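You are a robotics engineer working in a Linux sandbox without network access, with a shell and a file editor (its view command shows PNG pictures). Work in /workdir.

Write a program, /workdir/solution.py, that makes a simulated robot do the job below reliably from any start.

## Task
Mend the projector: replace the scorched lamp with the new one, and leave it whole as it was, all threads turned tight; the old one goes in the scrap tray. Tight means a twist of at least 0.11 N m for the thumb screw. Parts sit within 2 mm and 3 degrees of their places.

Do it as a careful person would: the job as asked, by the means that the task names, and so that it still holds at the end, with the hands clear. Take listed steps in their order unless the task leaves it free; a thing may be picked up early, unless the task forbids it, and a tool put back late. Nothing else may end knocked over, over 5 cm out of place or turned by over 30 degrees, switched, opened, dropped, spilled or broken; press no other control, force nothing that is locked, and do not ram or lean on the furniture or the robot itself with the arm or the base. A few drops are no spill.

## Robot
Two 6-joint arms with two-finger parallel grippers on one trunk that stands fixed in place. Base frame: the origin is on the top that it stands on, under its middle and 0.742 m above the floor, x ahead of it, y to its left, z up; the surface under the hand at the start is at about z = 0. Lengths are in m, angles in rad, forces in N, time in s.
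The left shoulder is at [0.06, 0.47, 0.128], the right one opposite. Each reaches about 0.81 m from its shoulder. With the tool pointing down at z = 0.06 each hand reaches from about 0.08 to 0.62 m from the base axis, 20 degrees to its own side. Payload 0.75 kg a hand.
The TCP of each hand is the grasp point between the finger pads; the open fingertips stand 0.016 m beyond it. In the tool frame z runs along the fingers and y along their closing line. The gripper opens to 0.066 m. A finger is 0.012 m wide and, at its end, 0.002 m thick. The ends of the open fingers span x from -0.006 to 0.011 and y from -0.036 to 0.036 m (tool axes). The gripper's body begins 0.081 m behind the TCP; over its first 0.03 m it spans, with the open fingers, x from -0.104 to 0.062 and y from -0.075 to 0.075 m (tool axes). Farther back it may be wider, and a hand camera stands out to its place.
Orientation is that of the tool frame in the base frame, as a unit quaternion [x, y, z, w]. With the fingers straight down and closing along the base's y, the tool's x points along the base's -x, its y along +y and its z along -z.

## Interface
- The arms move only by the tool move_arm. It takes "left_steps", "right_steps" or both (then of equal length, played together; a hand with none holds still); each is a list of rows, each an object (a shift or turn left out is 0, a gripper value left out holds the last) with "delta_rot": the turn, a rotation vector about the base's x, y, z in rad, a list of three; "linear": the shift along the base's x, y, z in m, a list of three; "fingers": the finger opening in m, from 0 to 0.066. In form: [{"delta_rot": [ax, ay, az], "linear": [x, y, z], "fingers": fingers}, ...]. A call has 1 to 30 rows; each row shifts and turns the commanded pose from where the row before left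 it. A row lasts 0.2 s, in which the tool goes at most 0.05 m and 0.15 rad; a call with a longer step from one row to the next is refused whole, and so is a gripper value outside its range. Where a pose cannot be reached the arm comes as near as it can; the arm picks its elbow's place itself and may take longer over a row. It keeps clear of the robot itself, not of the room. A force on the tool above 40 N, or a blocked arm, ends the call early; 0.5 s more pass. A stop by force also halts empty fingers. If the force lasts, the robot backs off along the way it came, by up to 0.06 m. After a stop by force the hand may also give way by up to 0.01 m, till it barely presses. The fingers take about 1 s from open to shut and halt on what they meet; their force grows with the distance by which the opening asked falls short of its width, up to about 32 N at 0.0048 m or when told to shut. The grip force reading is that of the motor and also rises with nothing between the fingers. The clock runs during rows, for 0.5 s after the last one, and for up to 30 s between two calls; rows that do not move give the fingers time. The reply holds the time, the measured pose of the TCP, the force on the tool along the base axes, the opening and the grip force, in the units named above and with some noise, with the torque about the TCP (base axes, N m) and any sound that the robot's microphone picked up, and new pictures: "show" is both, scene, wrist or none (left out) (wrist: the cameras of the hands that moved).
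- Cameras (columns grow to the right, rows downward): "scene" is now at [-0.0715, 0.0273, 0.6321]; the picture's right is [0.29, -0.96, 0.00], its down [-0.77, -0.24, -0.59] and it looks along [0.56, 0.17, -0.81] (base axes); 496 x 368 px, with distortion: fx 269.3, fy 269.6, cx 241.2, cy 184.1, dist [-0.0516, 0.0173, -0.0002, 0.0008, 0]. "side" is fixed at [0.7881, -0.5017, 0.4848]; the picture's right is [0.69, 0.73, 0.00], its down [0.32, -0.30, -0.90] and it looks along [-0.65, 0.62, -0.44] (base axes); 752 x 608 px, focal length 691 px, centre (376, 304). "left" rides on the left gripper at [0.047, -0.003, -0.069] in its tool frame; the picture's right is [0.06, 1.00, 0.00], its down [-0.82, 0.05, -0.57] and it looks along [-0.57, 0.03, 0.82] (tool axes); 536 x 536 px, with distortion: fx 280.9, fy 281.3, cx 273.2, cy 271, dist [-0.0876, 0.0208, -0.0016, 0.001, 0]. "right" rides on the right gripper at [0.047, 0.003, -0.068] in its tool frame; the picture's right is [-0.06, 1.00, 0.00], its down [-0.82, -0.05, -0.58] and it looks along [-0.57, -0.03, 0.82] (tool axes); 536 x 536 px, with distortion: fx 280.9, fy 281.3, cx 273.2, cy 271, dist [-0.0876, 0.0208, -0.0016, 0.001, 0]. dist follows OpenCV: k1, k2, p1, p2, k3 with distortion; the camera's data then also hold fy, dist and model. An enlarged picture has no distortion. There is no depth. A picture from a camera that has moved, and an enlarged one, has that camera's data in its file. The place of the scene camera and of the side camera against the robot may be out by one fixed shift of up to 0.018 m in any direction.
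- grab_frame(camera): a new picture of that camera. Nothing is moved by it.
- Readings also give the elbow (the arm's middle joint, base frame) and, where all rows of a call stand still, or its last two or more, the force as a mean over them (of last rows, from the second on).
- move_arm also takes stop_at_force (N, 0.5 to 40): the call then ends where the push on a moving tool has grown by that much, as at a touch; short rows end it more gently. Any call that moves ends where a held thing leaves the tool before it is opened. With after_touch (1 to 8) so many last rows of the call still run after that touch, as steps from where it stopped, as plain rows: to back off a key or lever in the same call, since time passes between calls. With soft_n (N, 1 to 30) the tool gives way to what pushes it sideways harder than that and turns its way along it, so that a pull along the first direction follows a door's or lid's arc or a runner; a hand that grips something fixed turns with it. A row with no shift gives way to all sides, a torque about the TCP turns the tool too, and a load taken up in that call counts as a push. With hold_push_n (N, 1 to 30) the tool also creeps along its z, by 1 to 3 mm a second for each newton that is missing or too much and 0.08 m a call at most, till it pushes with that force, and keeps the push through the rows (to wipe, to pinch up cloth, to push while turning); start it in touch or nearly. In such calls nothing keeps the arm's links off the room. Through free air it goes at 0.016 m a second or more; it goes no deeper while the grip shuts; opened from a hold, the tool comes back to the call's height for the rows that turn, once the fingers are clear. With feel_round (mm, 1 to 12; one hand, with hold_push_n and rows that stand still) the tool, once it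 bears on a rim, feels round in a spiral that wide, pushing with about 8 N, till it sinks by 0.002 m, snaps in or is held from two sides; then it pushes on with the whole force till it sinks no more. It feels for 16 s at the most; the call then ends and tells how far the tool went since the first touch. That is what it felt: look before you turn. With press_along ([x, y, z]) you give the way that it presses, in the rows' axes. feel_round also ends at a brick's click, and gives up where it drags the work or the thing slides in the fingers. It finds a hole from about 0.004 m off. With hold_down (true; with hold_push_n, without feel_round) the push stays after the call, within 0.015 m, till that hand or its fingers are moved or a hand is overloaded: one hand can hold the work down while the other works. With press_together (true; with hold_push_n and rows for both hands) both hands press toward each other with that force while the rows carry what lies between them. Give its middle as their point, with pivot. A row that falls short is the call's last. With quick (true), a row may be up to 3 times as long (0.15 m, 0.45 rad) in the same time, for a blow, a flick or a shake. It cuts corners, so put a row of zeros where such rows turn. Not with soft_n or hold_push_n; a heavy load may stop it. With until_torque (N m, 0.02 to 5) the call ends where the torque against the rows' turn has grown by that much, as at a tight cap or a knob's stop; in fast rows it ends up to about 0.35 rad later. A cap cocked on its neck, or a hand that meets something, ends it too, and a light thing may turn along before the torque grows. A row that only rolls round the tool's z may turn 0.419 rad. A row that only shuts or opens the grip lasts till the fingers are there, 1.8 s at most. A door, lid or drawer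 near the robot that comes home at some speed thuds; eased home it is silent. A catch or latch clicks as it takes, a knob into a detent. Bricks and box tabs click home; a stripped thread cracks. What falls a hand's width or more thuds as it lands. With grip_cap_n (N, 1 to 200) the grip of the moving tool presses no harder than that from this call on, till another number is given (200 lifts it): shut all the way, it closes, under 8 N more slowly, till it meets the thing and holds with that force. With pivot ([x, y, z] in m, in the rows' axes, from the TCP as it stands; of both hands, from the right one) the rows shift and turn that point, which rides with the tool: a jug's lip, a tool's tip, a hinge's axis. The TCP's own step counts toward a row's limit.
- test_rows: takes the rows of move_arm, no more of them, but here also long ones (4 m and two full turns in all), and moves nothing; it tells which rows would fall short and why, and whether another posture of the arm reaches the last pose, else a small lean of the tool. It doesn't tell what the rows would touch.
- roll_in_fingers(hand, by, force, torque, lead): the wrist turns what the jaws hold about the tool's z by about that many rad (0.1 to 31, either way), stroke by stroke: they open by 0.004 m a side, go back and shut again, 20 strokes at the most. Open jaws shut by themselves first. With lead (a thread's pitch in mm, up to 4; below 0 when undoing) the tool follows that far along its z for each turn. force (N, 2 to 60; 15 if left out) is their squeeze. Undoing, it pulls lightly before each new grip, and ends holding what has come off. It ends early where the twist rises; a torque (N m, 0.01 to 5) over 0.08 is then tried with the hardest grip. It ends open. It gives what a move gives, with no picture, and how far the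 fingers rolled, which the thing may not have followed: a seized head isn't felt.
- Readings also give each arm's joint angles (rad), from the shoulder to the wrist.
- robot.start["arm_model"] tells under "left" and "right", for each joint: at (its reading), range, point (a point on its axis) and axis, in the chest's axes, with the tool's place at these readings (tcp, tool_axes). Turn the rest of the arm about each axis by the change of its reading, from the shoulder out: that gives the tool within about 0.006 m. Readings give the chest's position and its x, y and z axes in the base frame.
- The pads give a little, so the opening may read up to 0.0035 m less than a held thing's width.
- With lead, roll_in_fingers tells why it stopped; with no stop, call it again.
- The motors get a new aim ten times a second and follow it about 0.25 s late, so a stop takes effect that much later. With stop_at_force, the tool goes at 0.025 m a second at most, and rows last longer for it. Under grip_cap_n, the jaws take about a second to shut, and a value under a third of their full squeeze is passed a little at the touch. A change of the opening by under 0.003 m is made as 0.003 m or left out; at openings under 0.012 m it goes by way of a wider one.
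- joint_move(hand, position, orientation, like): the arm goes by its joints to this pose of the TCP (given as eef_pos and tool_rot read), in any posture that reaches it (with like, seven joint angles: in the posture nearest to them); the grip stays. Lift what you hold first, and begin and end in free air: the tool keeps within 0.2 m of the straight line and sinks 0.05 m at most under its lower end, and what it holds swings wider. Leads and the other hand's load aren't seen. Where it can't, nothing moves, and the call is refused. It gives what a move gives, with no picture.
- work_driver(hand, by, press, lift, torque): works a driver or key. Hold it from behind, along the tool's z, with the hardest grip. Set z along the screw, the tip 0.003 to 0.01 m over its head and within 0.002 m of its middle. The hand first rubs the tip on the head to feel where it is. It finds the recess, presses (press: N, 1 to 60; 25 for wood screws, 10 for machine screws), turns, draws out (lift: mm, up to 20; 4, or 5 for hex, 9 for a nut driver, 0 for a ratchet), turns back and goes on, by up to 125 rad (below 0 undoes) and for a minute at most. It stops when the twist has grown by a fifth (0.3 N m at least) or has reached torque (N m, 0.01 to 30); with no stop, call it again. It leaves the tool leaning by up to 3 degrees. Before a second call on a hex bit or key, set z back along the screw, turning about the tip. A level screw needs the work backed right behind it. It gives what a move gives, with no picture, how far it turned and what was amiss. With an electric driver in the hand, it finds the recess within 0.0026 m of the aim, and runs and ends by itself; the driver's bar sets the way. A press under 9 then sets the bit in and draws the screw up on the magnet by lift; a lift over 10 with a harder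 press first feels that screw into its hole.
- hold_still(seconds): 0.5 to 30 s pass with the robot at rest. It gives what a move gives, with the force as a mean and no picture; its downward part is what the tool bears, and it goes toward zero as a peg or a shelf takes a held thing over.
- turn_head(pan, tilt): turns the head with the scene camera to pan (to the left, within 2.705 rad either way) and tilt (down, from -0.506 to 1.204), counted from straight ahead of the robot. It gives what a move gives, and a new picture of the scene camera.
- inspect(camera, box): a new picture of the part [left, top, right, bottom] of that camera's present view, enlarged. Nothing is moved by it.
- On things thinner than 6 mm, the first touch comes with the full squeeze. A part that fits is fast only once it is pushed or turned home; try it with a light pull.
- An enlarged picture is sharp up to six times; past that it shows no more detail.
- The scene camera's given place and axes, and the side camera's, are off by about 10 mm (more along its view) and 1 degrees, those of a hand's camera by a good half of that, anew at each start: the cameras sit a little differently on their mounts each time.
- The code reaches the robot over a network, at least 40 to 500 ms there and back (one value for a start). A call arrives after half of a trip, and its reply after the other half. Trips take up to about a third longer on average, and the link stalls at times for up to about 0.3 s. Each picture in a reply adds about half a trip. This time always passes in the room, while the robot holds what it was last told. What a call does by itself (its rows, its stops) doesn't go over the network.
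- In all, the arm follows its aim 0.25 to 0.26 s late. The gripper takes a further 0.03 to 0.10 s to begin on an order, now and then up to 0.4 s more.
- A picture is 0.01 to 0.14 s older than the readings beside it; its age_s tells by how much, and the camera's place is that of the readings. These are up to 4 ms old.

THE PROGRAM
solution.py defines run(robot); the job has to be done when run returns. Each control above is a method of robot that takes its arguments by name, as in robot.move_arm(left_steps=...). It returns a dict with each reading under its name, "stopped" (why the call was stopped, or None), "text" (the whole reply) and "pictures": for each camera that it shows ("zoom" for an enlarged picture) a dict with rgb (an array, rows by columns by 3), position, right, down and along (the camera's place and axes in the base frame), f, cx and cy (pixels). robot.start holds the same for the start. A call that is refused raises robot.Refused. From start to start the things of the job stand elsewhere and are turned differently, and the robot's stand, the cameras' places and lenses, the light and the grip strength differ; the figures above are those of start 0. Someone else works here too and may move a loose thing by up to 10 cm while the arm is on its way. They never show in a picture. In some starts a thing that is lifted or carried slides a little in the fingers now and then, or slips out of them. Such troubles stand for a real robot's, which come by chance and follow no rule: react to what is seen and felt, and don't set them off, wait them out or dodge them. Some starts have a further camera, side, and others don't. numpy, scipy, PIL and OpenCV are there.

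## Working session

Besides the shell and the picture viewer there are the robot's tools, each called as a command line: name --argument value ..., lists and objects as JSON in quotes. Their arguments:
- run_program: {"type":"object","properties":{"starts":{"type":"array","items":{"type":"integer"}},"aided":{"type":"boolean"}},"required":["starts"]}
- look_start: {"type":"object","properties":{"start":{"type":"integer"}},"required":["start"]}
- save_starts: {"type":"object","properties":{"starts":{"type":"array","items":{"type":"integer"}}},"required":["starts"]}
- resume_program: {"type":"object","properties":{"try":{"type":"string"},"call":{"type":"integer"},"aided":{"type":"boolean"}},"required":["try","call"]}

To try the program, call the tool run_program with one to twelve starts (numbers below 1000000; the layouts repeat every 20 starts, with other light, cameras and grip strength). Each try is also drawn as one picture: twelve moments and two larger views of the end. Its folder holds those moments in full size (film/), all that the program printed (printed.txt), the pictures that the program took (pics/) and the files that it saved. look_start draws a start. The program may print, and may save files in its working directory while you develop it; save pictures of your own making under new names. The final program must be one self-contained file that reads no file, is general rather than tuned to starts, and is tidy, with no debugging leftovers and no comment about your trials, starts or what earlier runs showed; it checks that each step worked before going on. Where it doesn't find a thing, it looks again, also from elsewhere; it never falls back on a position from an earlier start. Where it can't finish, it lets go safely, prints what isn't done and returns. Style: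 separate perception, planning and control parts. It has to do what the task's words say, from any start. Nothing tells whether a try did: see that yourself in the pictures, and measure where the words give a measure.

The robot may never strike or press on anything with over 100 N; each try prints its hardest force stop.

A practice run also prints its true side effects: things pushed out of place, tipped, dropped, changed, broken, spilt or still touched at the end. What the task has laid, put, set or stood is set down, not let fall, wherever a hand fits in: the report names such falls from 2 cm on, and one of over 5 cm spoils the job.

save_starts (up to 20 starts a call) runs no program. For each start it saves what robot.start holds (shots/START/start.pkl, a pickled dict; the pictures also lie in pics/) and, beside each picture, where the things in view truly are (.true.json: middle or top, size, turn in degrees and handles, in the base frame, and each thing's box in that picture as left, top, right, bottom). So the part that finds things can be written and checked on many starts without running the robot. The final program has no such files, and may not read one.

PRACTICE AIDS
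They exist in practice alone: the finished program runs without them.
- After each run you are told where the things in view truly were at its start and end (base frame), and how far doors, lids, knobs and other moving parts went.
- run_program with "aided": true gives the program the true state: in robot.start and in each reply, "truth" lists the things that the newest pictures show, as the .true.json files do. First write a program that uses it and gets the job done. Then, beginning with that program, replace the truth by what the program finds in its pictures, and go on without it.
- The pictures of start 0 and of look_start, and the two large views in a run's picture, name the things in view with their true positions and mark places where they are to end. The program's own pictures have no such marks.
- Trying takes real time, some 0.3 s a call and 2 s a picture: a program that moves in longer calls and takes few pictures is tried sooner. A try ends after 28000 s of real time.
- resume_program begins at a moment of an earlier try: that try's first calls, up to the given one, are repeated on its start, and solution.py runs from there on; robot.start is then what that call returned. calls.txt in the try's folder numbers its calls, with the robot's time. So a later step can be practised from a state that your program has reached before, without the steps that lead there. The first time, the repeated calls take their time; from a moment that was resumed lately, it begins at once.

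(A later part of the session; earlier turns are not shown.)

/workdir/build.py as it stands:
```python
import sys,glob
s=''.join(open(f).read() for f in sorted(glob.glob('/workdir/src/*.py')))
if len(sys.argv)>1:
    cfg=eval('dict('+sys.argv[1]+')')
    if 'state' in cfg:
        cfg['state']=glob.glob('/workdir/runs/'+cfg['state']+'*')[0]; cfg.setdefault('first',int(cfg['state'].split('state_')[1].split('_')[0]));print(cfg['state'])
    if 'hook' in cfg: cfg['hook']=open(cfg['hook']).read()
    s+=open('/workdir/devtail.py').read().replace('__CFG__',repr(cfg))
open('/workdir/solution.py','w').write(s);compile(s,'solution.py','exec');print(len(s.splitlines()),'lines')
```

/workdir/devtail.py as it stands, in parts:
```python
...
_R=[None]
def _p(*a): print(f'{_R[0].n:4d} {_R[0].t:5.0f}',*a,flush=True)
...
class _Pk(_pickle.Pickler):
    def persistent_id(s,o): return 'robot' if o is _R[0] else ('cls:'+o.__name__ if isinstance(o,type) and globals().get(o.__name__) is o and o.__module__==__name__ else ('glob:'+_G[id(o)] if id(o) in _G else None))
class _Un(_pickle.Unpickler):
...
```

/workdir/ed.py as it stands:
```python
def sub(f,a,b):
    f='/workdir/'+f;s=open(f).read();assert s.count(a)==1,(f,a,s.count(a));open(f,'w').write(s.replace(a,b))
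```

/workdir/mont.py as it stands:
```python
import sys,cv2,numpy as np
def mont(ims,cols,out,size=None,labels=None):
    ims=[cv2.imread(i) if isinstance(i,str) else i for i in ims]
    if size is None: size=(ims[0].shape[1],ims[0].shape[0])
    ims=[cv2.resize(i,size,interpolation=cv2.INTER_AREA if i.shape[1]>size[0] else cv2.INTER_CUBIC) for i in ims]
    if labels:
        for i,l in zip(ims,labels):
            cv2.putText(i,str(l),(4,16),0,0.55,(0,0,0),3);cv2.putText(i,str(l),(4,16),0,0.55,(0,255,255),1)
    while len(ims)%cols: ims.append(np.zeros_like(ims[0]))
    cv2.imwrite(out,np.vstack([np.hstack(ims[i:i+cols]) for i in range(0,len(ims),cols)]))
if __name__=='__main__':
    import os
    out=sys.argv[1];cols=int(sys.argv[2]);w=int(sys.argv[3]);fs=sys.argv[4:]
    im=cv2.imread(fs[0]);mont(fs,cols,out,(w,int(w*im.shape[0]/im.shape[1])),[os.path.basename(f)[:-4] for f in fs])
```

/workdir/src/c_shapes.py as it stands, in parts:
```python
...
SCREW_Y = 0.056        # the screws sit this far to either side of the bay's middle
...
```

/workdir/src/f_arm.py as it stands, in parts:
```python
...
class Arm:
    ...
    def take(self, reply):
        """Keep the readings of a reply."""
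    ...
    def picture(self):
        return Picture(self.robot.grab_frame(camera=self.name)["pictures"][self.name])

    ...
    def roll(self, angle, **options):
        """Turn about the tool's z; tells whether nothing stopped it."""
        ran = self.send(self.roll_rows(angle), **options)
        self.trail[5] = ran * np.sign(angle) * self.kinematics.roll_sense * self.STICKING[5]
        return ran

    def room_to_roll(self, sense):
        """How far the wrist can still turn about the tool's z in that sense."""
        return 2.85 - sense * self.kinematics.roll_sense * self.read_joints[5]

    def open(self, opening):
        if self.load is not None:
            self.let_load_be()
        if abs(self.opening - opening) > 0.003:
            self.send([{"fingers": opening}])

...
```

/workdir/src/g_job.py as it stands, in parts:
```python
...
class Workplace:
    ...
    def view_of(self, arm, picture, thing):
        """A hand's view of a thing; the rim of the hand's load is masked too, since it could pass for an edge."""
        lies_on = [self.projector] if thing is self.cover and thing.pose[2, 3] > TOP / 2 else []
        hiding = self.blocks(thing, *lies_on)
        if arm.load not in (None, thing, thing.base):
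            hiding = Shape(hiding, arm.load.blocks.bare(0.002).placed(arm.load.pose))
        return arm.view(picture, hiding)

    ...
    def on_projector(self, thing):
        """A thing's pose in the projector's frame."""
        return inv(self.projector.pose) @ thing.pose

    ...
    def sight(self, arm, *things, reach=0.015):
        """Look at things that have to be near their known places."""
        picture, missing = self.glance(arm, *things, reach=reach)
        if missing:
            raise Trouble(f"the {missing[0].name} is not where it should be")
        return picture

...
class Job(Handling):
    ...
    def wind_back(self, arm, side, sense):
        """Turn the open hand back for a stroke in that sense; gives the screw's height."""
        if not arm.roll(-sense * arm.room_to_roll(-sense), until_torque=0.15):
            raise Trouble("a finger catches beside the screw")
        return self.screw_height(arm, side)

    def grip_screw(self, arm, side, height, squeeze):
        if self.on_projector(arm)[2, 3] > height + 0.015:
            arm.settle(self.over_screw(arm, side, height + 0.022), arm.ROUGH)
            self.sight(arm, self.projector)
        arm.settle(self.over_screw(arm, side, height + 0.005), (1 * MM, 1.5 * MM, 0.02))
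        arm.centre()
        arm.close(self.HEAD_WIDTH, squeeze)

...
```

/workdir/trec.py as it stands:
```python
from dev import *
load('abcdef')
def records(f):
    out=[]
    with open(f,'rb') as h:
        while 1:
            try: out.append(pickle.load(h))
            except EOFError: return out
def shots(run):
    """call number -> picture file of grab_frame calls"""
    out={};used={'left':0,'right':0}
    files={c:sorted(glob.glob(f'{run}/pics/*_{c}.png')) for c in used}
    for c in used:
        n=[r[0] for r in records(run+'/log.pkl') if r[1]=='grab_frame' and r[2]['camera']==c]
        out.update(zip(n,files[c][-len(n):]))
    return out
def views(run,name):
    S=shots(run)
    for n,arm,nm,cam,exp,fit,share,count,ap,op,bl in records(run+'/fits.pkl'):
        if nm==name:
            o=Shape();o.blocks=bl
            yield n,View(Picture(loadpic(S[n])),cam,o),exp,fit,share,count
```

```bash
cd /workdir; ls runs/ | tail -3; ls runs/025_start21 runs/025_start21/film; cat > tlog.py <<'E'
from trec import *
run,a,b=sys.argv[1],int(sys.argv[2]),int(sys.argv[3])
np.set_printoptions(precision=1,suppress=True,linewidth=200)
for n,k,arg,r in records(glob.glob('runs/'+run+'*')[0]+'/log.pkl'):
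    if a<=n<=b:
        if k!='move_arm': print(n,k,arg);continue
        h='left' if 'left_steps' in arg else 'right';rows=arg[h+'_steps']
        lin=sum(np.array(x.get('linear',[0,0,0.])) for x in rows);rot=sum(np.array(x.get('delta_rot',[0,0,0.])) for x in rows)
        R=Rotation.from_quat(r[h+'_tool_rot']).as_matrix()
        print(n,h[0],len(rows),lin*1e3,np.degrees(rot),[x['fingers'] for x in rows if 'fingers' in x],{x:y for x,y in arg.items() if 'steps' not in x},'->',np.array(r[h+'_eef_pos'])*1e3,'z',np.degrees(R[:2,2]),r[h+'_grip_width'],r[h+'_wrist_force'],r.get('stopped') or '',r.get('heard') or '')
E
python3 tlog.py 025_start21 233 258; cut -c1-200 runs/025_start22/printed.txt | head -130
```

```text
024_start3
025_start21
025_start22
runs/025_start21:
calls.txt
film
film.png
fit_0082_newlamp.jpg
fits.pkl
log.pkl
pics
printed.txt
solution.py
state_0_0.pkl
state_1_48.pkl
state_1_5.pkl
state_1_66.pkl
state_2_89.pkl
state_3_171.pkl
state_3_258.pkl
state_3_262.pkl
state_3_264.pkl
state_3_266.pkl

runs/025_start21/film:
00_0s.png
01_23s.png
02_41s.png
03_66s.png
04_91s.png
05_114s.png
06_142s.png
07_177s.png
08_223s.png
09_283s.png
10_352s.png
11_426s.png
233 r 1 [0. 0. 0.] [0. 0. 0.] [0.036] {} -> [168.  -51.7 139.7] z [1.6 1.7] 0.0364 [1.8, 6.8, 1.5]  
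234 r 14 [0. 0. 0.] [   8.9    9.5 -325.6] [] {'until_torque': 0.15} -> [168.4 -52.  135.1] z [0.7 0.9] 0.0364 [2.0, 10.6, 1.1]  
235 grab_frame {'camera': 'right'}
236 r 2 [-0.  -2.2  6.5] [1.2 0.  0.3] [] {} -> [168.  -53.5 142.4] z [0.8 2. ] 0.0364 [2.1, 8.8, 0.8]  
237 r 2 [ 1.2  4.5 -8.8] [-0.9  0.2  0.2] [] {} -> [167.5 -52.5 139.7] z [0.6 2. ] 0.0364 [-2.6, -4.8, -1.6]  
238 r 2 [-1.2 -2.6  2.6] [-0.  -0.2 -0. ] [] {} -> [167.5 -52.5 139.7] z [0.6 2. ] 0.0364 [0.6, 1.5, 0.0]  
239 r 1 [0. 0. 0.] [0. 0. 0.] [0.0] {'grip_cap_n': 20} -> [168.3 -52.4 139.7] z [0.8 2. ] 0.0204 [1.0, 1.9, 1.6]  
240 r 14 [0. 0. 0.] [ -4.3 -11.2 325.2] [] {} -> [168.6 -51.9 140.2] z [1.1 1.3] 0.0204 [1.2, 6.4, 5.3]  
241 r 1 [0. 0. 0.] [0. 0. 0.] [0.036] {} -> [168.6 -51.9 140.2] z [1.1 1.4] 0.0364 [1.3, 2.8, -0.8]  
242 r 14 [0. 0. 0.] [   6.     7.9 -326.1] [] {'until_torque': 0.15} -> [168.5 -52.4 135.6] z [0.1 0.8] 0.0364 [2.0, 7.5, -1.0]  
243 grab_frame {'camera': 'right'}
244 r 2 [-1.3 -1.7  6.2] [ 1.3 -0.7  0.2] [] {} -> [167.5 -54.  141.7] z [0.9 2.1] 0.0364 [2.6, 9.6, 0.9]  
245 r 2 [ 2.   2.9 -7.8] [-1.2  0.9 -0.7] [] {} -> [166.5 -54.  139.8] z [0.2 1.5] 0.0364 [-2.0, -6.9, -2.4]  
246 r 2 [ 3.   2.1 -0.6] [ 0.5 -0.8 -0. ] [] {} -> [169.3 -51.7 139.7] z [0.8 2. ] 0.0364 [-1.4, -6.0, -0.4]  
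247 r 2 [-3.8 -6.3 -4.7] [-1.5  0.9 -0.1] [] {} -> [167.8 -54.1 137.9] z [0.5 1.4] 0.0364 [0.4, 1.8, 1.4]  
248 r 2 [ 1.5  5.9 14.4] [ 2.7 -0.7  0.8] [] {} -> [168.3 -51.4 141. ] z [0.8 2. ] 0.0364 [-0.6, -0.7, -3.7]  
249 r 2 [-1.2 -5.2 -6.1] [-1.   0.4 -0.8] [] {} -> [168.  -53.5 136.8] z [0.5 1.6] 0.0364 [2.5, 9.6, 0.3]  
250 r 2 [0.5 2.4 6.5] [ 0.5 -0.2  0. ] [] {} -> [167.9 -54.  140.4] z [0.5 1.3] 0.0364 [-0.2, -0.2, -4.6]  
251 r 2 [-0.5 -0.8 -6.8] [-0.8  0.1  0.3] [] {} -> [168.2 -53.2 140.5] z [0.5 1.6] 0.0364 [1.6, 3.7, 0.3]  
252 r 1 [0. 0. 0.] [0. 0. 0.] [0.0] {'grip_cap_n': 20} -> [168.  -53.2 139.7] z [0.5 1.6] 0.0207 [1.0, 1.2, 0.8]  
253 r 14 [0. 0. 0.] [ -2.6  -7.4 326.4] [] {} -> [167.6 -52.7 137.5] z [1.8 0.1] 0.0 [-0.6, -3.9, -2.2] stopped in row 14 (right hand): the held thing left the tool; the commanded pose is now the measured one thud
254 r 1 [0. 0. 0.] [0. 0. 0.] [0.036] {} -> [167.6 -52.7 137.5] z [1.8 0.1] 0.0361 [0.2, -0.6, 0.3]  
255 r 13 [0. 0. 0.] [   9.3    0.4 -301.5] [] {'until_torque': 0.15} -> [167.4 -51.  133.1] z [ 0.6 -0.7] 0.0361 [1.4, 8.6, 1.0]  
256 grab_frame {'camera': 'right'}
257 r 1 [0. 0. 0.] [0. 0. 0.] [0.0441] {} -> [167.4 -51.  133.1] z [ 0.5 -0.8] 0.044 [1.0, 5.0, 0.6]  
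258 r 4 [-0.1  1.6 41.8] [ 0.8 -0.2  0. ] [] {} -> [167.5 -50.9 169.9] z [ 0.5 -0.8] 0.044 [0.1, 0.1, -3.7]  
   0     0   mount l 0.97 [-4.2 -3.6 -1.4][-0.5 -0.  0.2]
   0     0   mount r 0.97 [ 4.3 2.9 -2.8][-0.5 -0.  0.2]
   0     0 STEP 0 find the projector
   1     4   travel l [0.33 0.47 0.25] miss [ 0.4  2.3 18.5] 4s
   2     9   travel r [ 0.33 -0.47  0.25] miss [ 2.6  5.1 20.2] 5s
   3    10   detect projector True [237.9 33.7 107. ][-0. -0. -0.1] 0.5s
   4    16   travel l [0.238 0.034 0.227] miss [1.4 5.3 8.5] 6s
   5    16   spot l projector True 0.87/300 d [-16.9 12.1  3.4][0.1 0.4 2.1] dq [ 0.4  0.2  0.3 -0.3 -0.7 -1.5] 
   5    16 STEP 1 stand the new lamp up
   6    22   travel l [0.33 0.47 0.25] miss [0.5 4.4 5.7] 6s
   8    23   detect new lamp True [305.6 456.2 29.6][-108.9 -31.7 -108.9] 2.4s
   9    28   travel l [0.306 0.456 0.17 ] miss [ 1.1  7.1 10.3] 5s
  10    28   mount l 0.99 [ 0. -0. 0.][-0. -0. -0.]
  10    28   spot l new lamp True 0.99/221 d [ 0.2 -0.6 0.5][-0.2 -0.6 -0.1] dq [ 0.4  0.1  0.4 -0.4 -0.6 -1.5] 
  10    28  pick new lamp 0.056 lean 0 [304.6 455.8 29.8][-108.7 -31.9 -109.4]
  12    37   travel l [0.279 0.443 0.101] miss [ 1.9  2.2 33.4] 8s
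  13    37   spot l new lamp True 0.98/234 d [-1. -0.6 -0.2][ 0.3 0.2 -0.1] dq [ 0.4  0.2  0.4 -0.4 -0.6 -1.5] 
  17    41   settle 4 [ 0.4  2.2 18.9]
  18    41   spot l new lamp True 0.94/218 d [-0. -0.1 -0.1][ 0.5 0.1 -0. ] dq [ 0.4  0.2  0.4 -0.4 -0.6 -1.5] 
  20    42   spot l new lamp True 0.89/205 d [-0.3 -0. -0.1][-0.1 -0.1 -0.2] dq [ 0.4  0.2  0.4 -0.3 -0.6 -1.5] 
  25    47   settle 5 [0.1 1.4 6.4]
  26    48   closed 0.056 0.0555
  27    51   travel l [0.387 0.56  0.075] miss [ 2.3  4.6 16.8] 3s
  28    51   spot l new lamp True 0.68/153 d [-0.7 0.3 -0.2][0.5 0. 0. ] dq [ 0.4  0.2  0.4 -0.3 -0.6 -1.5] 
  32    56   touch True [ 0.7 -1.1 -1. ][-0.1 -0.1 0.2]
  35    66   travel l [0.414 0.571 0.17 ] miss [ 2.4  0.2 38.2] 6s
  36    66   spot l new lamp True 0.97/218 d [1.4 0.9 0.8][ 0. -0.4 0.4] dq [ 0.4  0.2  0.4 -0.3 -0.5 -1.5] 
  36    66  pick new lamp 0.0415 lean 40 [414.6 571.8 29.4][-109.8 -30.3 -110.5]
  38    72   travel l [0.457 0.597 0.069] miss [0.5 1.4 9.1] 3s
  39    72   spot l new lamp True 0.71/214 d [ 0. -0.6 -2. ][0. 1.1 0. ] dq [ 0.3 -0.   0.5 -0.3 -0.6 -1.7] 
  41    74   spot l new lamp True 0.71/211 d [-0.1 -0.3 -0.1][ 0.  0.1 -0. ] dq [ 0.3 -0.   0.5 -0.3 -0.6 -1.7] 
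  43    75   spot l new lamp True 0.68/196 d [-0.3 0. -0.1][0. 0.1 0. ] dq [ 0.2 -0.2  0.6 -0.3 -0.6 -1.8] 
  48    80   settle 5 [0.3 0.6 3.6]
  49    82   closed 0.0415 0.0414
  51    92   travel l [0.386 0.554 0.096] miss [ 1.   0.8 19.1] 10s
  52    92   spot l new lamp True 0.62/148 d [-0. -0. -0.7][-0.1 -0.1 -0. ] dq [ 0.2 -0.2  0.6 -0.3 -0.6 -1.8] 
  57    98   touch True [ 0.1 1.6 -2.3][ 0.8 -0.8 -0. ]
  60   105   travel l [0.389 0.56  0.174] miss [ 2.5  2.9 19.5] 4s
  61   105   spot l new lamp True 0.84/299 d [1.7 5.3 2. ][0.5 0.4 1.1] dq [ 0.3 -0.1  0.5 -0.1 -0.5 -1.7] 
  61   105 STEP 2 undo the left screw
  63   113   travel l [0.221 0.043 0.227] miss [2.5 3.  7.7] 6s
  64   113   spot l cover True 1.00/388 d [ 0.2 0.1 -0.9][-0.4 -0.6 -0.1] dq [ 0.2 -0.   0.5 -0.2 -0.6 -1.8] local [ 0.2 0.1 -0.9][-0.4 -0.6 -0.1]
  64   113   spot screw 1 0.96/25 [ 0.2 0.2 -0.3][ 0.4 -0.5 0. ]
  65   116   travel l [0.221 0.101 0.158] miss [1.7 1.  4.7] 3s
  67   118   screw 1 20.58
  78   132   screw 1 21.33
  86   144   screw 1 22.03
  90   148   settle 4 [0.1 0.7 8.9]
  96   159   screw 1 22.86
 100   163   settle 4 [0.9 0.3 7.9]
 106   173   screw 1 23.44
 114   185   screw 1 24.2
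 118   189   settle 4 [0.7 0.1 5.5]
 124   199   screw 1 24.89
 132   212   screw 1 25.29
 138   224   screw 1 25.7
 147   237   screw 1 25.54
 148   239 STEP 3 undo the right screw
 150   251   travel l [0.33 0.47 0.25] miss [ 3.5  2.7 51. ] 12s
 152   258   travel r [0.212 0.023 0.223] miss [1.1 2.7 4.3] 6s
 153   258   spot r projector True 0.98/386 d [ 6.6 -3.4 -1.5][-1.7 -1.2 4.4] dq [-0.6 -0.2  0.3  1.1 -1.6  3.4] 
 153   258   spot r cover True 1.00/411 d [ 0. -0.1 -0.8][ 0.3 -0.5 0.1] dq [-0.6 -0.2  0.3  1.1 -1.6  3.4] local [ 0.2 -0. -1.6][-0. -1.1 0.1]
 153   258   spot screw -1 0.85/22 [-0. -0.2 1.2][ 0.3 -1. -0. ]
 154   260   travel r [ 0.228 -0.005  0.157] miss [0.3 0.8 7.7] 3s
 156   262   screw -1 20.99
 163   269   settle 4 [0.9 0.7 7.9]
 169   279   screw -1 21.61
 173   283   settle 4 [0.9 0.  3.6]
 179   293   screw -1 22.38
 184   298   settle 5 [0.6 0.8 3.4]
 190   308   screw -1 23.09
 194   312   settle 4 [0.9 1.  9. ]
 200   322   screw -1 23.87
 209   336   screw -1 24.42
 213   340   settle 4 [0.5 1.  5.7]
 219   350   screw -1 25.24
 223   354   settle 4 [0.9 0.7 9.2]
 229   364   screw -1 25.51
 235   370   settle 6 [0.4 0.2 8.7]
 241   380   screw -1 25.44
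 242   381 STEP 4 take the cover off
 243   386   travel r [ 0.33 -0.47  0.25] miss [ 2.2  6.7 56.9] 5s
 244   391   travel l [0.225 0.047 0.225] miss [ 5.2  6.2 12.1] 5s
 245   391   spot l projector True 0.90/267 d [-4.8 -0.1 0.3][ 0.2 0.6 -0.7] dq [ 0.1  0.   0.5 -0.2 -0.5 -1.7] 
 245   391   spot l cover True 1.00/384 d [0.1 0.6 0.8][-0.3 0.5 -0.7] dq [ 0.1  0.   0.5 -0.2 -0.5 -1.7] local [ 0.3 0.5 -0.8][-0.3 -0.6 -0.6]
 245   391  pick cover 0.012 lean 8 [221.7 46.7 106.3][-0. -0.3 -0.4]
 247   396   travel l [0.222 0.063 0.173] miss [ 1.2  0.4 11.6] 2s
 248   396   spot l cover True 0.99/277 d [-0. -0.1 0.5][0.1 0.2 0. ] dq [ 0.2  0.   0.5 -0.2 -0.5 -1.6] local [ 0.3 0.4 -0.4][-0.3 -0.3 -0.6]
 250   397   spot l cover True 1.00/260 d [0. 0. 0.1][-0.  0.2 -0.1] dq [ 0.2  0.   0.5 -0.2 -0.5 -1.6] local [ 0.3 0.5 -0.3][-0.3 -0.2 -0.6]
 253   399   spot l cover True 1.00/221 d [ 0. -0.  0.1][-0.1 0. -0. ] dq [ 0.2  0.   0.5 -0.2 -0.5 -1.6] local [ 0.3 0.4 -0.2][-0.3 -0.1 -0.7]
 256   402   closed 0.012 0.0111
 258   407   travel l [0.181 0.225 0.152] miss [ 2.5  7.7 29.4] 3s
 259   407   spot l cover True 0.98/140 d [-0.3 0.6 -0. ][ 0.1 -0.1 -0. ] dq [ 0.2  0.   0.5 -0.2 -0.5 -1.6] 
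 259   407   spot l projector False 0.11/1 d [ 5.7 -10.2  5.2][-0.  0.  4.6] dq [ 0.2  0.   0.5 -0.2 -0.5 -1.6] 
 263   412   settle 4 [0.8 1.8 7.6]
 266   415   touch True [ 0.1 -1.6 0.3][-0.7 -0.3 0.1]
 269   423   travel l [0.175 0.216 0.231] miss [ 1.7  1.2 23.9] 4s
 270   423   spot l projector True 0.91/282 d [ 2.5 0.2 -0.6][-0.2 -0.3 -0.2] dq [ 0.1  0.1  0.4 -0.  -0.4 -1.6] 
 270   423   spot l cover True 0.97/362 d [-1.7 -1.3 1.6][ 0.8 0.5 -0.1] dq [ 0.1  0.1  0.4 -0.  -0.4 -1.6] local [-45.3 167.7  5. ][ 0.  0.2 -45. ]
 270   423 STEP 5 put the old lamp in the tray
 271   428   travel l [0.33 0.47 0.25] miss [1.  0.2 8.2] 5s
 272   429   detect tray True [ 245.6 -221.4  0. ][ 0. -0. -1.8] 0.5s
 273   435   travel r [0.214 0.022 0.217] miss [ 4.   6.4 12.3] 6s
 274   435   spot r projector True 0.92/427 d [ 4.3 -0.1 0.8][-0.4 0.6 0.7] dq [-0.8 -0.5  0.6  1.2 -1.2  3.4] 
 274   435   spot r old lamp True 0.73/214 d [ 0.3 -0.5 -1.2][ 0.6 -1.4 0.2] dq [-0.8 -0.5  0.6  1.2 -1.2  3.4] local [ 0.3 -0.5 -26.2][ 0.6 -1.4 0.2]
 274   435  pick old lamp 0.012 lean 16 [227.2 46.2 81.2][ 0.3 -1.3 0.8]
 276   439   travel r [0.226 0.034 0.146] miss [ 1.6  1.3 10.7] 2s
 277   439   spot r projector True 0.77/160 d [-0.4 -1. -1.2][-0. -1.  0.2] dq [-0.6 -0.5  0.5  1.4 -1.1  3.8] 
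 277   439   spot r old lamp True 0.60/141 d [-0.2 -0.  1.2][ 0.4 0.9 -0.4] dq [-0.6 -0.5  0.5  1.4 -1.1  3.8] local [ 0.1 -0.5 -25. ][ 0.9 -0.6 -0.3]
 279   440   spot r projector True 0.76/153 d [ 0.1 -0.1 0. ][-0.1 -0.1 -0.1] dq [-0.6 -0.5  0.5  1.4 -1.1  3.8] 
 279   440   spot r old lamp True 0.64/145 d [0. 0.1 0.1][0.2 0.6 0.1] dq [-0.6 -0.5  0.5  1.4 -1.1  3.8] local [ 0.2 -0.4 -24.9][ 1.1 0. -0.2]
 282   443   spot r projector True 0.73/106 d [ 0. -0.2 -0.2][ 0.1 -0.1 -0.2] dq [-0.6 -0.5  0.5  1.4 -1.1  3.8] 
 282   443   spot r old lamp True 0.66/126 d [-0.2 -0.1 -0. ][ 0. -0.1 0.2] dq [-0.6 -0.5  0.5  1.4 -1.1  3.8] local [ -0.  -0.4 -24.9][ 1.1 -0.  0.1]
 289   451   settle 7 [1.1 3.  8.1]
 290   452   closed 0.012 0.0114
 291   453   push 4.0 True moved [0. 0.1 0. ][-0. 0. 0.] F [1.8, 3.3, -2.6] 0.0114
 292   454    ! move_arm {'heard': 'pop'}
 292   454   push 8.0 True moved [0.3 0.8 2.5][ 0.5 0.2 -0. ] F [-0.7, -1.9, -6.9] 0.0114
 293   455   push 12.0 True moved [0.4 0.1 1.5][0.2 0. 0. ] F [-0.7, -1.9, -8.2] 0.0114
 295   465   travel r [ 0.246 -0.22   0.129] miss [ 1.5  6.4 11.5] 5s
 296   465   spot r old lamp True 0.83/186 d [-0.1 0.2 -0.4][-1.9 0.1 0. ] dq [-0.6 -0.5  0.5  1.4 -1.1  3.8] 
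 296   465   spot r tray True 1.00/48 d [-1.6 8.9 -2. ][-0.1 0.1 1.8] dq [-0.6 -0.1 -0.1  1.4 -0.9  3.7] 
 299   469   touch True [-0.3 1.3 1.5][ 0.6 -0.2 -0.2]
 302   472   spot r old lamp True 0.80/276 d [ 0.3 -0.4 0.9][-0.7 -0.8 -0.2] dq [-0.6 -0.1 -0.1  1.4 -0.9  3.7] 
 302   472 STEP 6 put the new lamp in
 303   477   travel r [ 0.33 -0.47  0.25] miss [ 2.   1.  15.9] 5s
 304   479   travel l [0.391 0.564 0.176] miss [ 0.2  1.7 10.4] 3s
 305   479   mount l 1.0 [ 0. -0.2 -0.3][-0.1 0.1 -0.1]
 305   479   spot l new lamp True 0.86/306 d [-0.4 0.8 0.1][-0.3 0.4 0.4] dq [ 0.1  0.1  0.3  0.  -0.4 -1.6] 
 305   479  pick new lamp 0.012 lean 16 [390.3 564.4 55.7][  0.3  0.8 -118.4]
```

View /workdir/runs/025_start22/film.png

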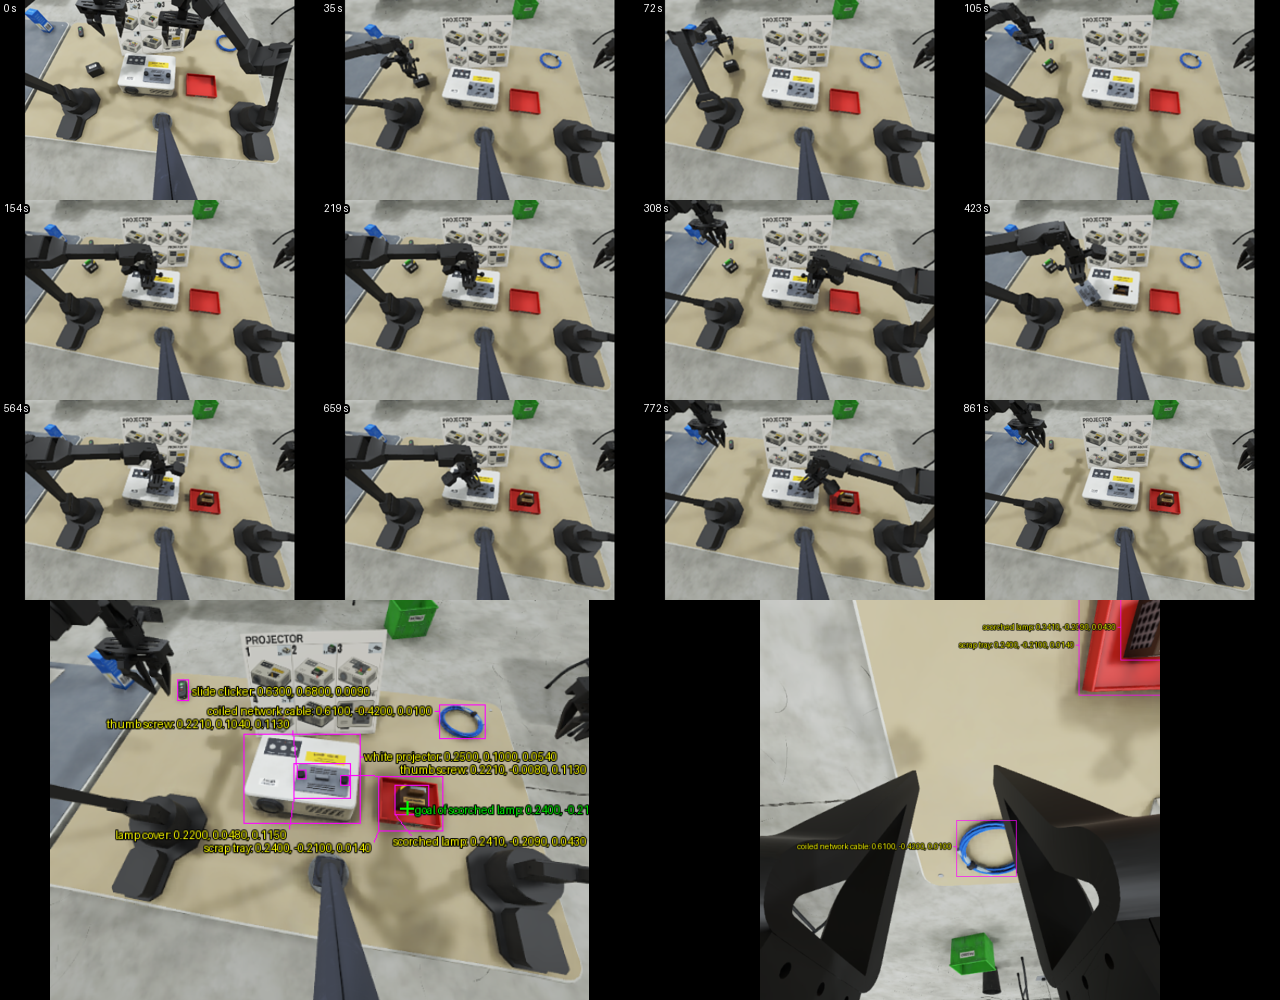

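```bash
cd /workdir && cat > h_free.py <<'E'
def experiment(job):
    arm,side=job.right,-1
    for a in job.arms: a.take(_R[0].start)
    job.sight(arm,job.projector,reach=.03);job.sight(arm,job.projector,job.cover)
    for squeeze,up,n in [(6,0.0,4),(6,.005,4),(20,0.0,4),(20,.005,10)]:
        for i in range(n):
            h=job.wind_back(arm,side,-1)
            job.grip_screw(arm,side,.0254-.005+up,squeeze)
            out=[]
            for part in(.5,1):
                ok=arm.roll(-arm.room_to_roll(-1)*part)
                pic=arm.picture();v=job.view_of(arm,pic,job.screws[side])
                out.append(f"{ok} op {arm.opening*1e3:.1f} hand {(job.on_projector(arm)[:3,3]-[0,side*SCREW_Y,0])*1e3} F {_R[0].last.get('right_wrist_force')}")
                cv2.imwrite(f'free_{squeeze}_{up}_{i}_{part}.jpg',(255*(pic.rgb[:,:,::-1]/255.)**.55).astype('u1'))
            _p(squeeze,up,' | '.join(out))
            arm.open(.036)
    raise SystemExit
np.set_printoptions(precision=1)
if k==3: experiment(job)
E
python3 build.py "state='025_start21/state_3_171',hook='h_free.py'"; sed -n 240,246p runs/025_start21/calls.txt | cut -c1-120
```

```text
/workdir/runs/025_start21/state_3_171.pkl
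1972 lines
240 376.8 s move_arm
241 377.8 s move_arm
242 381.3 s move_arm
243 381.4 s grab_frame
244 382.5 s move_arm
245 383.5 s move_arm
246 384.5 s move_arm
```

resume_program --try "025_start21" --call 242

```text
start 21: the program crashed; ended at 381 s after 0 calls; force stops 0; side effects: none; picture: runs/026_start21/film.png
truly, at the start (base frame, m): lamp cover middle [0.171, -0.002, 0.115], turned -90.0 degrees; new lamp middle [0.2, 0.376, 0.03], turned -75.0 degrees; thumb screw middle [0.171, 0.054, 0.113], turned -90.0 degrees; thumb screw middle [0.171, -0.058, 0.113], turned -90.0 degrees; scrap tray top [0.19, -0.26, 0.004], turned -90.0 degrees; white projector middle [0.2, 0.05, 0.054], turned -90.0 degrees; leaflet middle [0.512, 0.131, 0.133], turned -94.0 degrees; scrap tray middle [0.19, -0.26, 0.014], turned -90.0 degrees
truly, at the end (base frame, m): lamp cover middle [0.171, -0.002, 0.115], turned -90.0 degrees; new lamp middle [0.329, 0.546, 0.039], turned -31.0 degrees; thumb screw middle [0.171, 0.054, 0.117], turned -2.0 degrees; thumb screw middle [0.171, -0.058, 0.117], turned 27.0 degrees; scrap tray top [0.19, -0.26, 0.004], turned -90.0 degrees; white projector middle [0.2, 0.05, 0.054], turned -90.0 degrees; scrap tray middle [0.19, -0.26, 0.014], turned -90.0 degrees; slide clicker middle [0.58, 0.63, 0.009], turned -65.0 degrees; leaflet middle [0.512, 0.131, 0.133], turned -94.0 degrees
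 171   381 STEP 3 undo the right screw
Traceback (most recent call last):
  File "solution.py", line 1970, in run
    try: _run(robot)
         ~~~~^^^^^^^
  File "solution.py", line 1872, in run
    if not attempt(job, robot.Refused, name, step):
           ~~~~~~~^^^^^^^^^^^^^^^^^^^^^^^^^^^^^^^^
  File "solution.py", line 1861, in attempt
    step()
    ~~~~^^
  File "solution.py", line 1954, in g
    _p('STEP',k,name);_dump(self,f'{k}_{_R[0].n}')
                      ~~~~~^^^^^^^^^^^^^^^^^^^^^^^
  File "solution.py", line 1949, in _dump
    _Pk(open(f'state_{k}.pkl','wb')).dump((_R[0].n,job))
    ~~~~~~~~~~~~~~~~~~~~~~~~~~~~~~~~~~~~~^^^^^^^^^^^^^^^
_pickle.PicklingError: Can't pickle <class '<run_path>.Job'>: import of module '<run_path>' failed
```

```bash
cd /workdir && python3 - <<'E'
from ed import sub
sub('devtail.py',"isinstance(o,type) and globals().get(o.__name__) is o and o.__module__==__name__","isinstance(o,type) and o.__name__ in globals() and o.__module__==__name__")
E
python3 build.py "state='025_start21/state_3_171',hook='h_free.py'"
```

```text
/workdir/runs/025_start21/state_3_171.pkl
1972 lines
```

resume_program --try "025_start21" --call 242

```text
start 21: the program ran to its end; ended at 395 s after 13 calls; force stops 0; side effects: svc screw1 is still touched; picture: runs/027_start21/film.png
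truly, at the start (base frame, m): lamp cover middle [0.171, -0.002, 0.115], turned -90.0 degrees; new lamp middle [0.2, 0.376, 0.03], turned -75.0 degrees; thumb screw middle [0.171, 0.054, 0.113], turned -90.0 degrees; thumb screw middle [0.171, -0.058, 0.113], turned -90.0 degrees; scrap tray top [0.19, -0.26, 0.004], turned -90.0 degrees; white projector middle [0.2, 0.05, 0.054], turned -90.0 degrees; leaflet middle [0.512, 0.131, 0.133], turned -94.0 degrees; scrap tray middle [0.19, -0.26, 0.014], turned -90.0 degrees
truly, at the end (base frame, m): lamp cover middle [0.172, -0.003, 0.115], turned -90.0 degrees; new lamp middle [0.329, 0.546, 0.039], turned -31.0 degrees; thumb screw middle [0.171, 0.054, 0.117], turned -2.0 degrees; thumb screw middle [0.19, -0.044, 0.123], turned -104.0 degrees; scrap tray top [0.19, -0.26, 0.004], turned -90.0 degrees; white projector middle [0.2, 0.05, 0.054], turned -90.0 degrees; scrap tray middle [0.19, -0.26, 0.014], turned -90.0 degrees; slide clicker middle [0.58, 0.63, 0.009], turned -65.0 degrees; leaflet middle [0.512, 0.131, 0.133], turned -94.0 degrees
 171   381 STEP 3 undo the right screw
 172   381   spot r projector True 0.92/85 d [-3.8 7.6 4.1][ 1.9 -0.7 -2.4] dq [ 0.1  0.5 -0.3  0.1  1.5 -2. ] 
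 173   381   spot r cover True 0.99/195 d [ 0.2 -0.1 0.6][ 0.  0.7 -0. ] dq [ 0.1  0.5 -0.3  0.1  1.5 -2. ] local [ 0.3 -0.1 -0.5][-0.2 0.1 -0. ]
 174   383   roll 0.01 True -0.031
 175   383   screw -1 25.28
 181   390 6 0.0 True op 21.0 hand [-0.2 -1.5 39.6] F None | True op 20.7 hand [-0.4 -0.1 40.4] F None
undo the right screw: the right screw does not stand in its insert
 184   394 END cpu 1
```

```bash
cd /workdir && python3 tlog.py 027_start21 170 190; ls runs/027_start21 runs/027_start21/pics | tail -22; python3 mont.py v/a.png 3 536 runs/027_start21/free_6_0.0_0_0.5.jpg runs/027_start21/free_6_0.0_0_1.jpg $(ls runs/027_start21/pics/*right.png | tail -1)
```

```text
172 grab_frame {'camera': 'right'}
173 grab_frame {'camera': 'right'}
174 r 1 [0. 0. 0.] [-0.   0.  -0.4] [] {'until_torque': 0.15} -> [168.7 -51.9 135.5] z [0.1 0.8] 0.0364 [2.2, 8.4, 0.5]  
175 grab_frame {'camera': 'right'}
176 r 2 [-0.2  1.1  6.5] [ 0.7 -0.4  0.4] [] {} -> [167.8 -52.9 139.5] z [0.3 1. ] 0.0364 [2.1, 4.0, -1.6]  
177 r 1 [0. 0. 0.] [0. 0. 0.] [0.0] {'grip_cap_n': 6} -> [168.1 -53.  139.5] z [0.3 1. ] 0.021 [1.4, 4.0, -1.2]  
178 r 7 [0. 0. 0.] [ -0.4  -2.3 163.1] [] {} -> [168.1 -54.2 148.1] z [-1.8 -2. ] 0.021 [-1.3, -8.2, -2.6]  
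179 grab_frame {'camera': 'right'}
180 r 7 [0. 0. 0.] [  5.6   6.  162.5] [] {} -> [167.9 -52.8 148.8] z [-3.  -3.6] 0.0207 [-2.7, -7.4, -3.1]  
181 grab_frame {'camera': 'right'}
182 r 1 [0. 0. 0.] [0. 0. 0.] [0.036] {} -> [167.9 -52.8 148.8] z [-2.9 -3.7] 0.0358 [-1.4, -5.0, -0.3]  
183 r 14 [0. 0. 0.] [ -17.6  -22.1 -326.1] [] {'until_torque': 0.15} -> [167.3 -51.  142.3] z [-4.  -4.6] 0.0358 [3.1, 9.2, 0.7]  
184 grab_frame {'camera': 'right'}
fits.pkl
free_6_0.0_0_0.5.jpg
free_6_0.0_0_1.jpg
log.pkl
pics
printed.txt
solution.py
state_3_171.pkl

runs/027_start21/pics:
283_right.json
283_right.png
284_right.json
284_right.png
286_right.json
286_right.png
290_right.json
290_right.png
292_right.json
292_right.png
295_right.json
295_right.png
```

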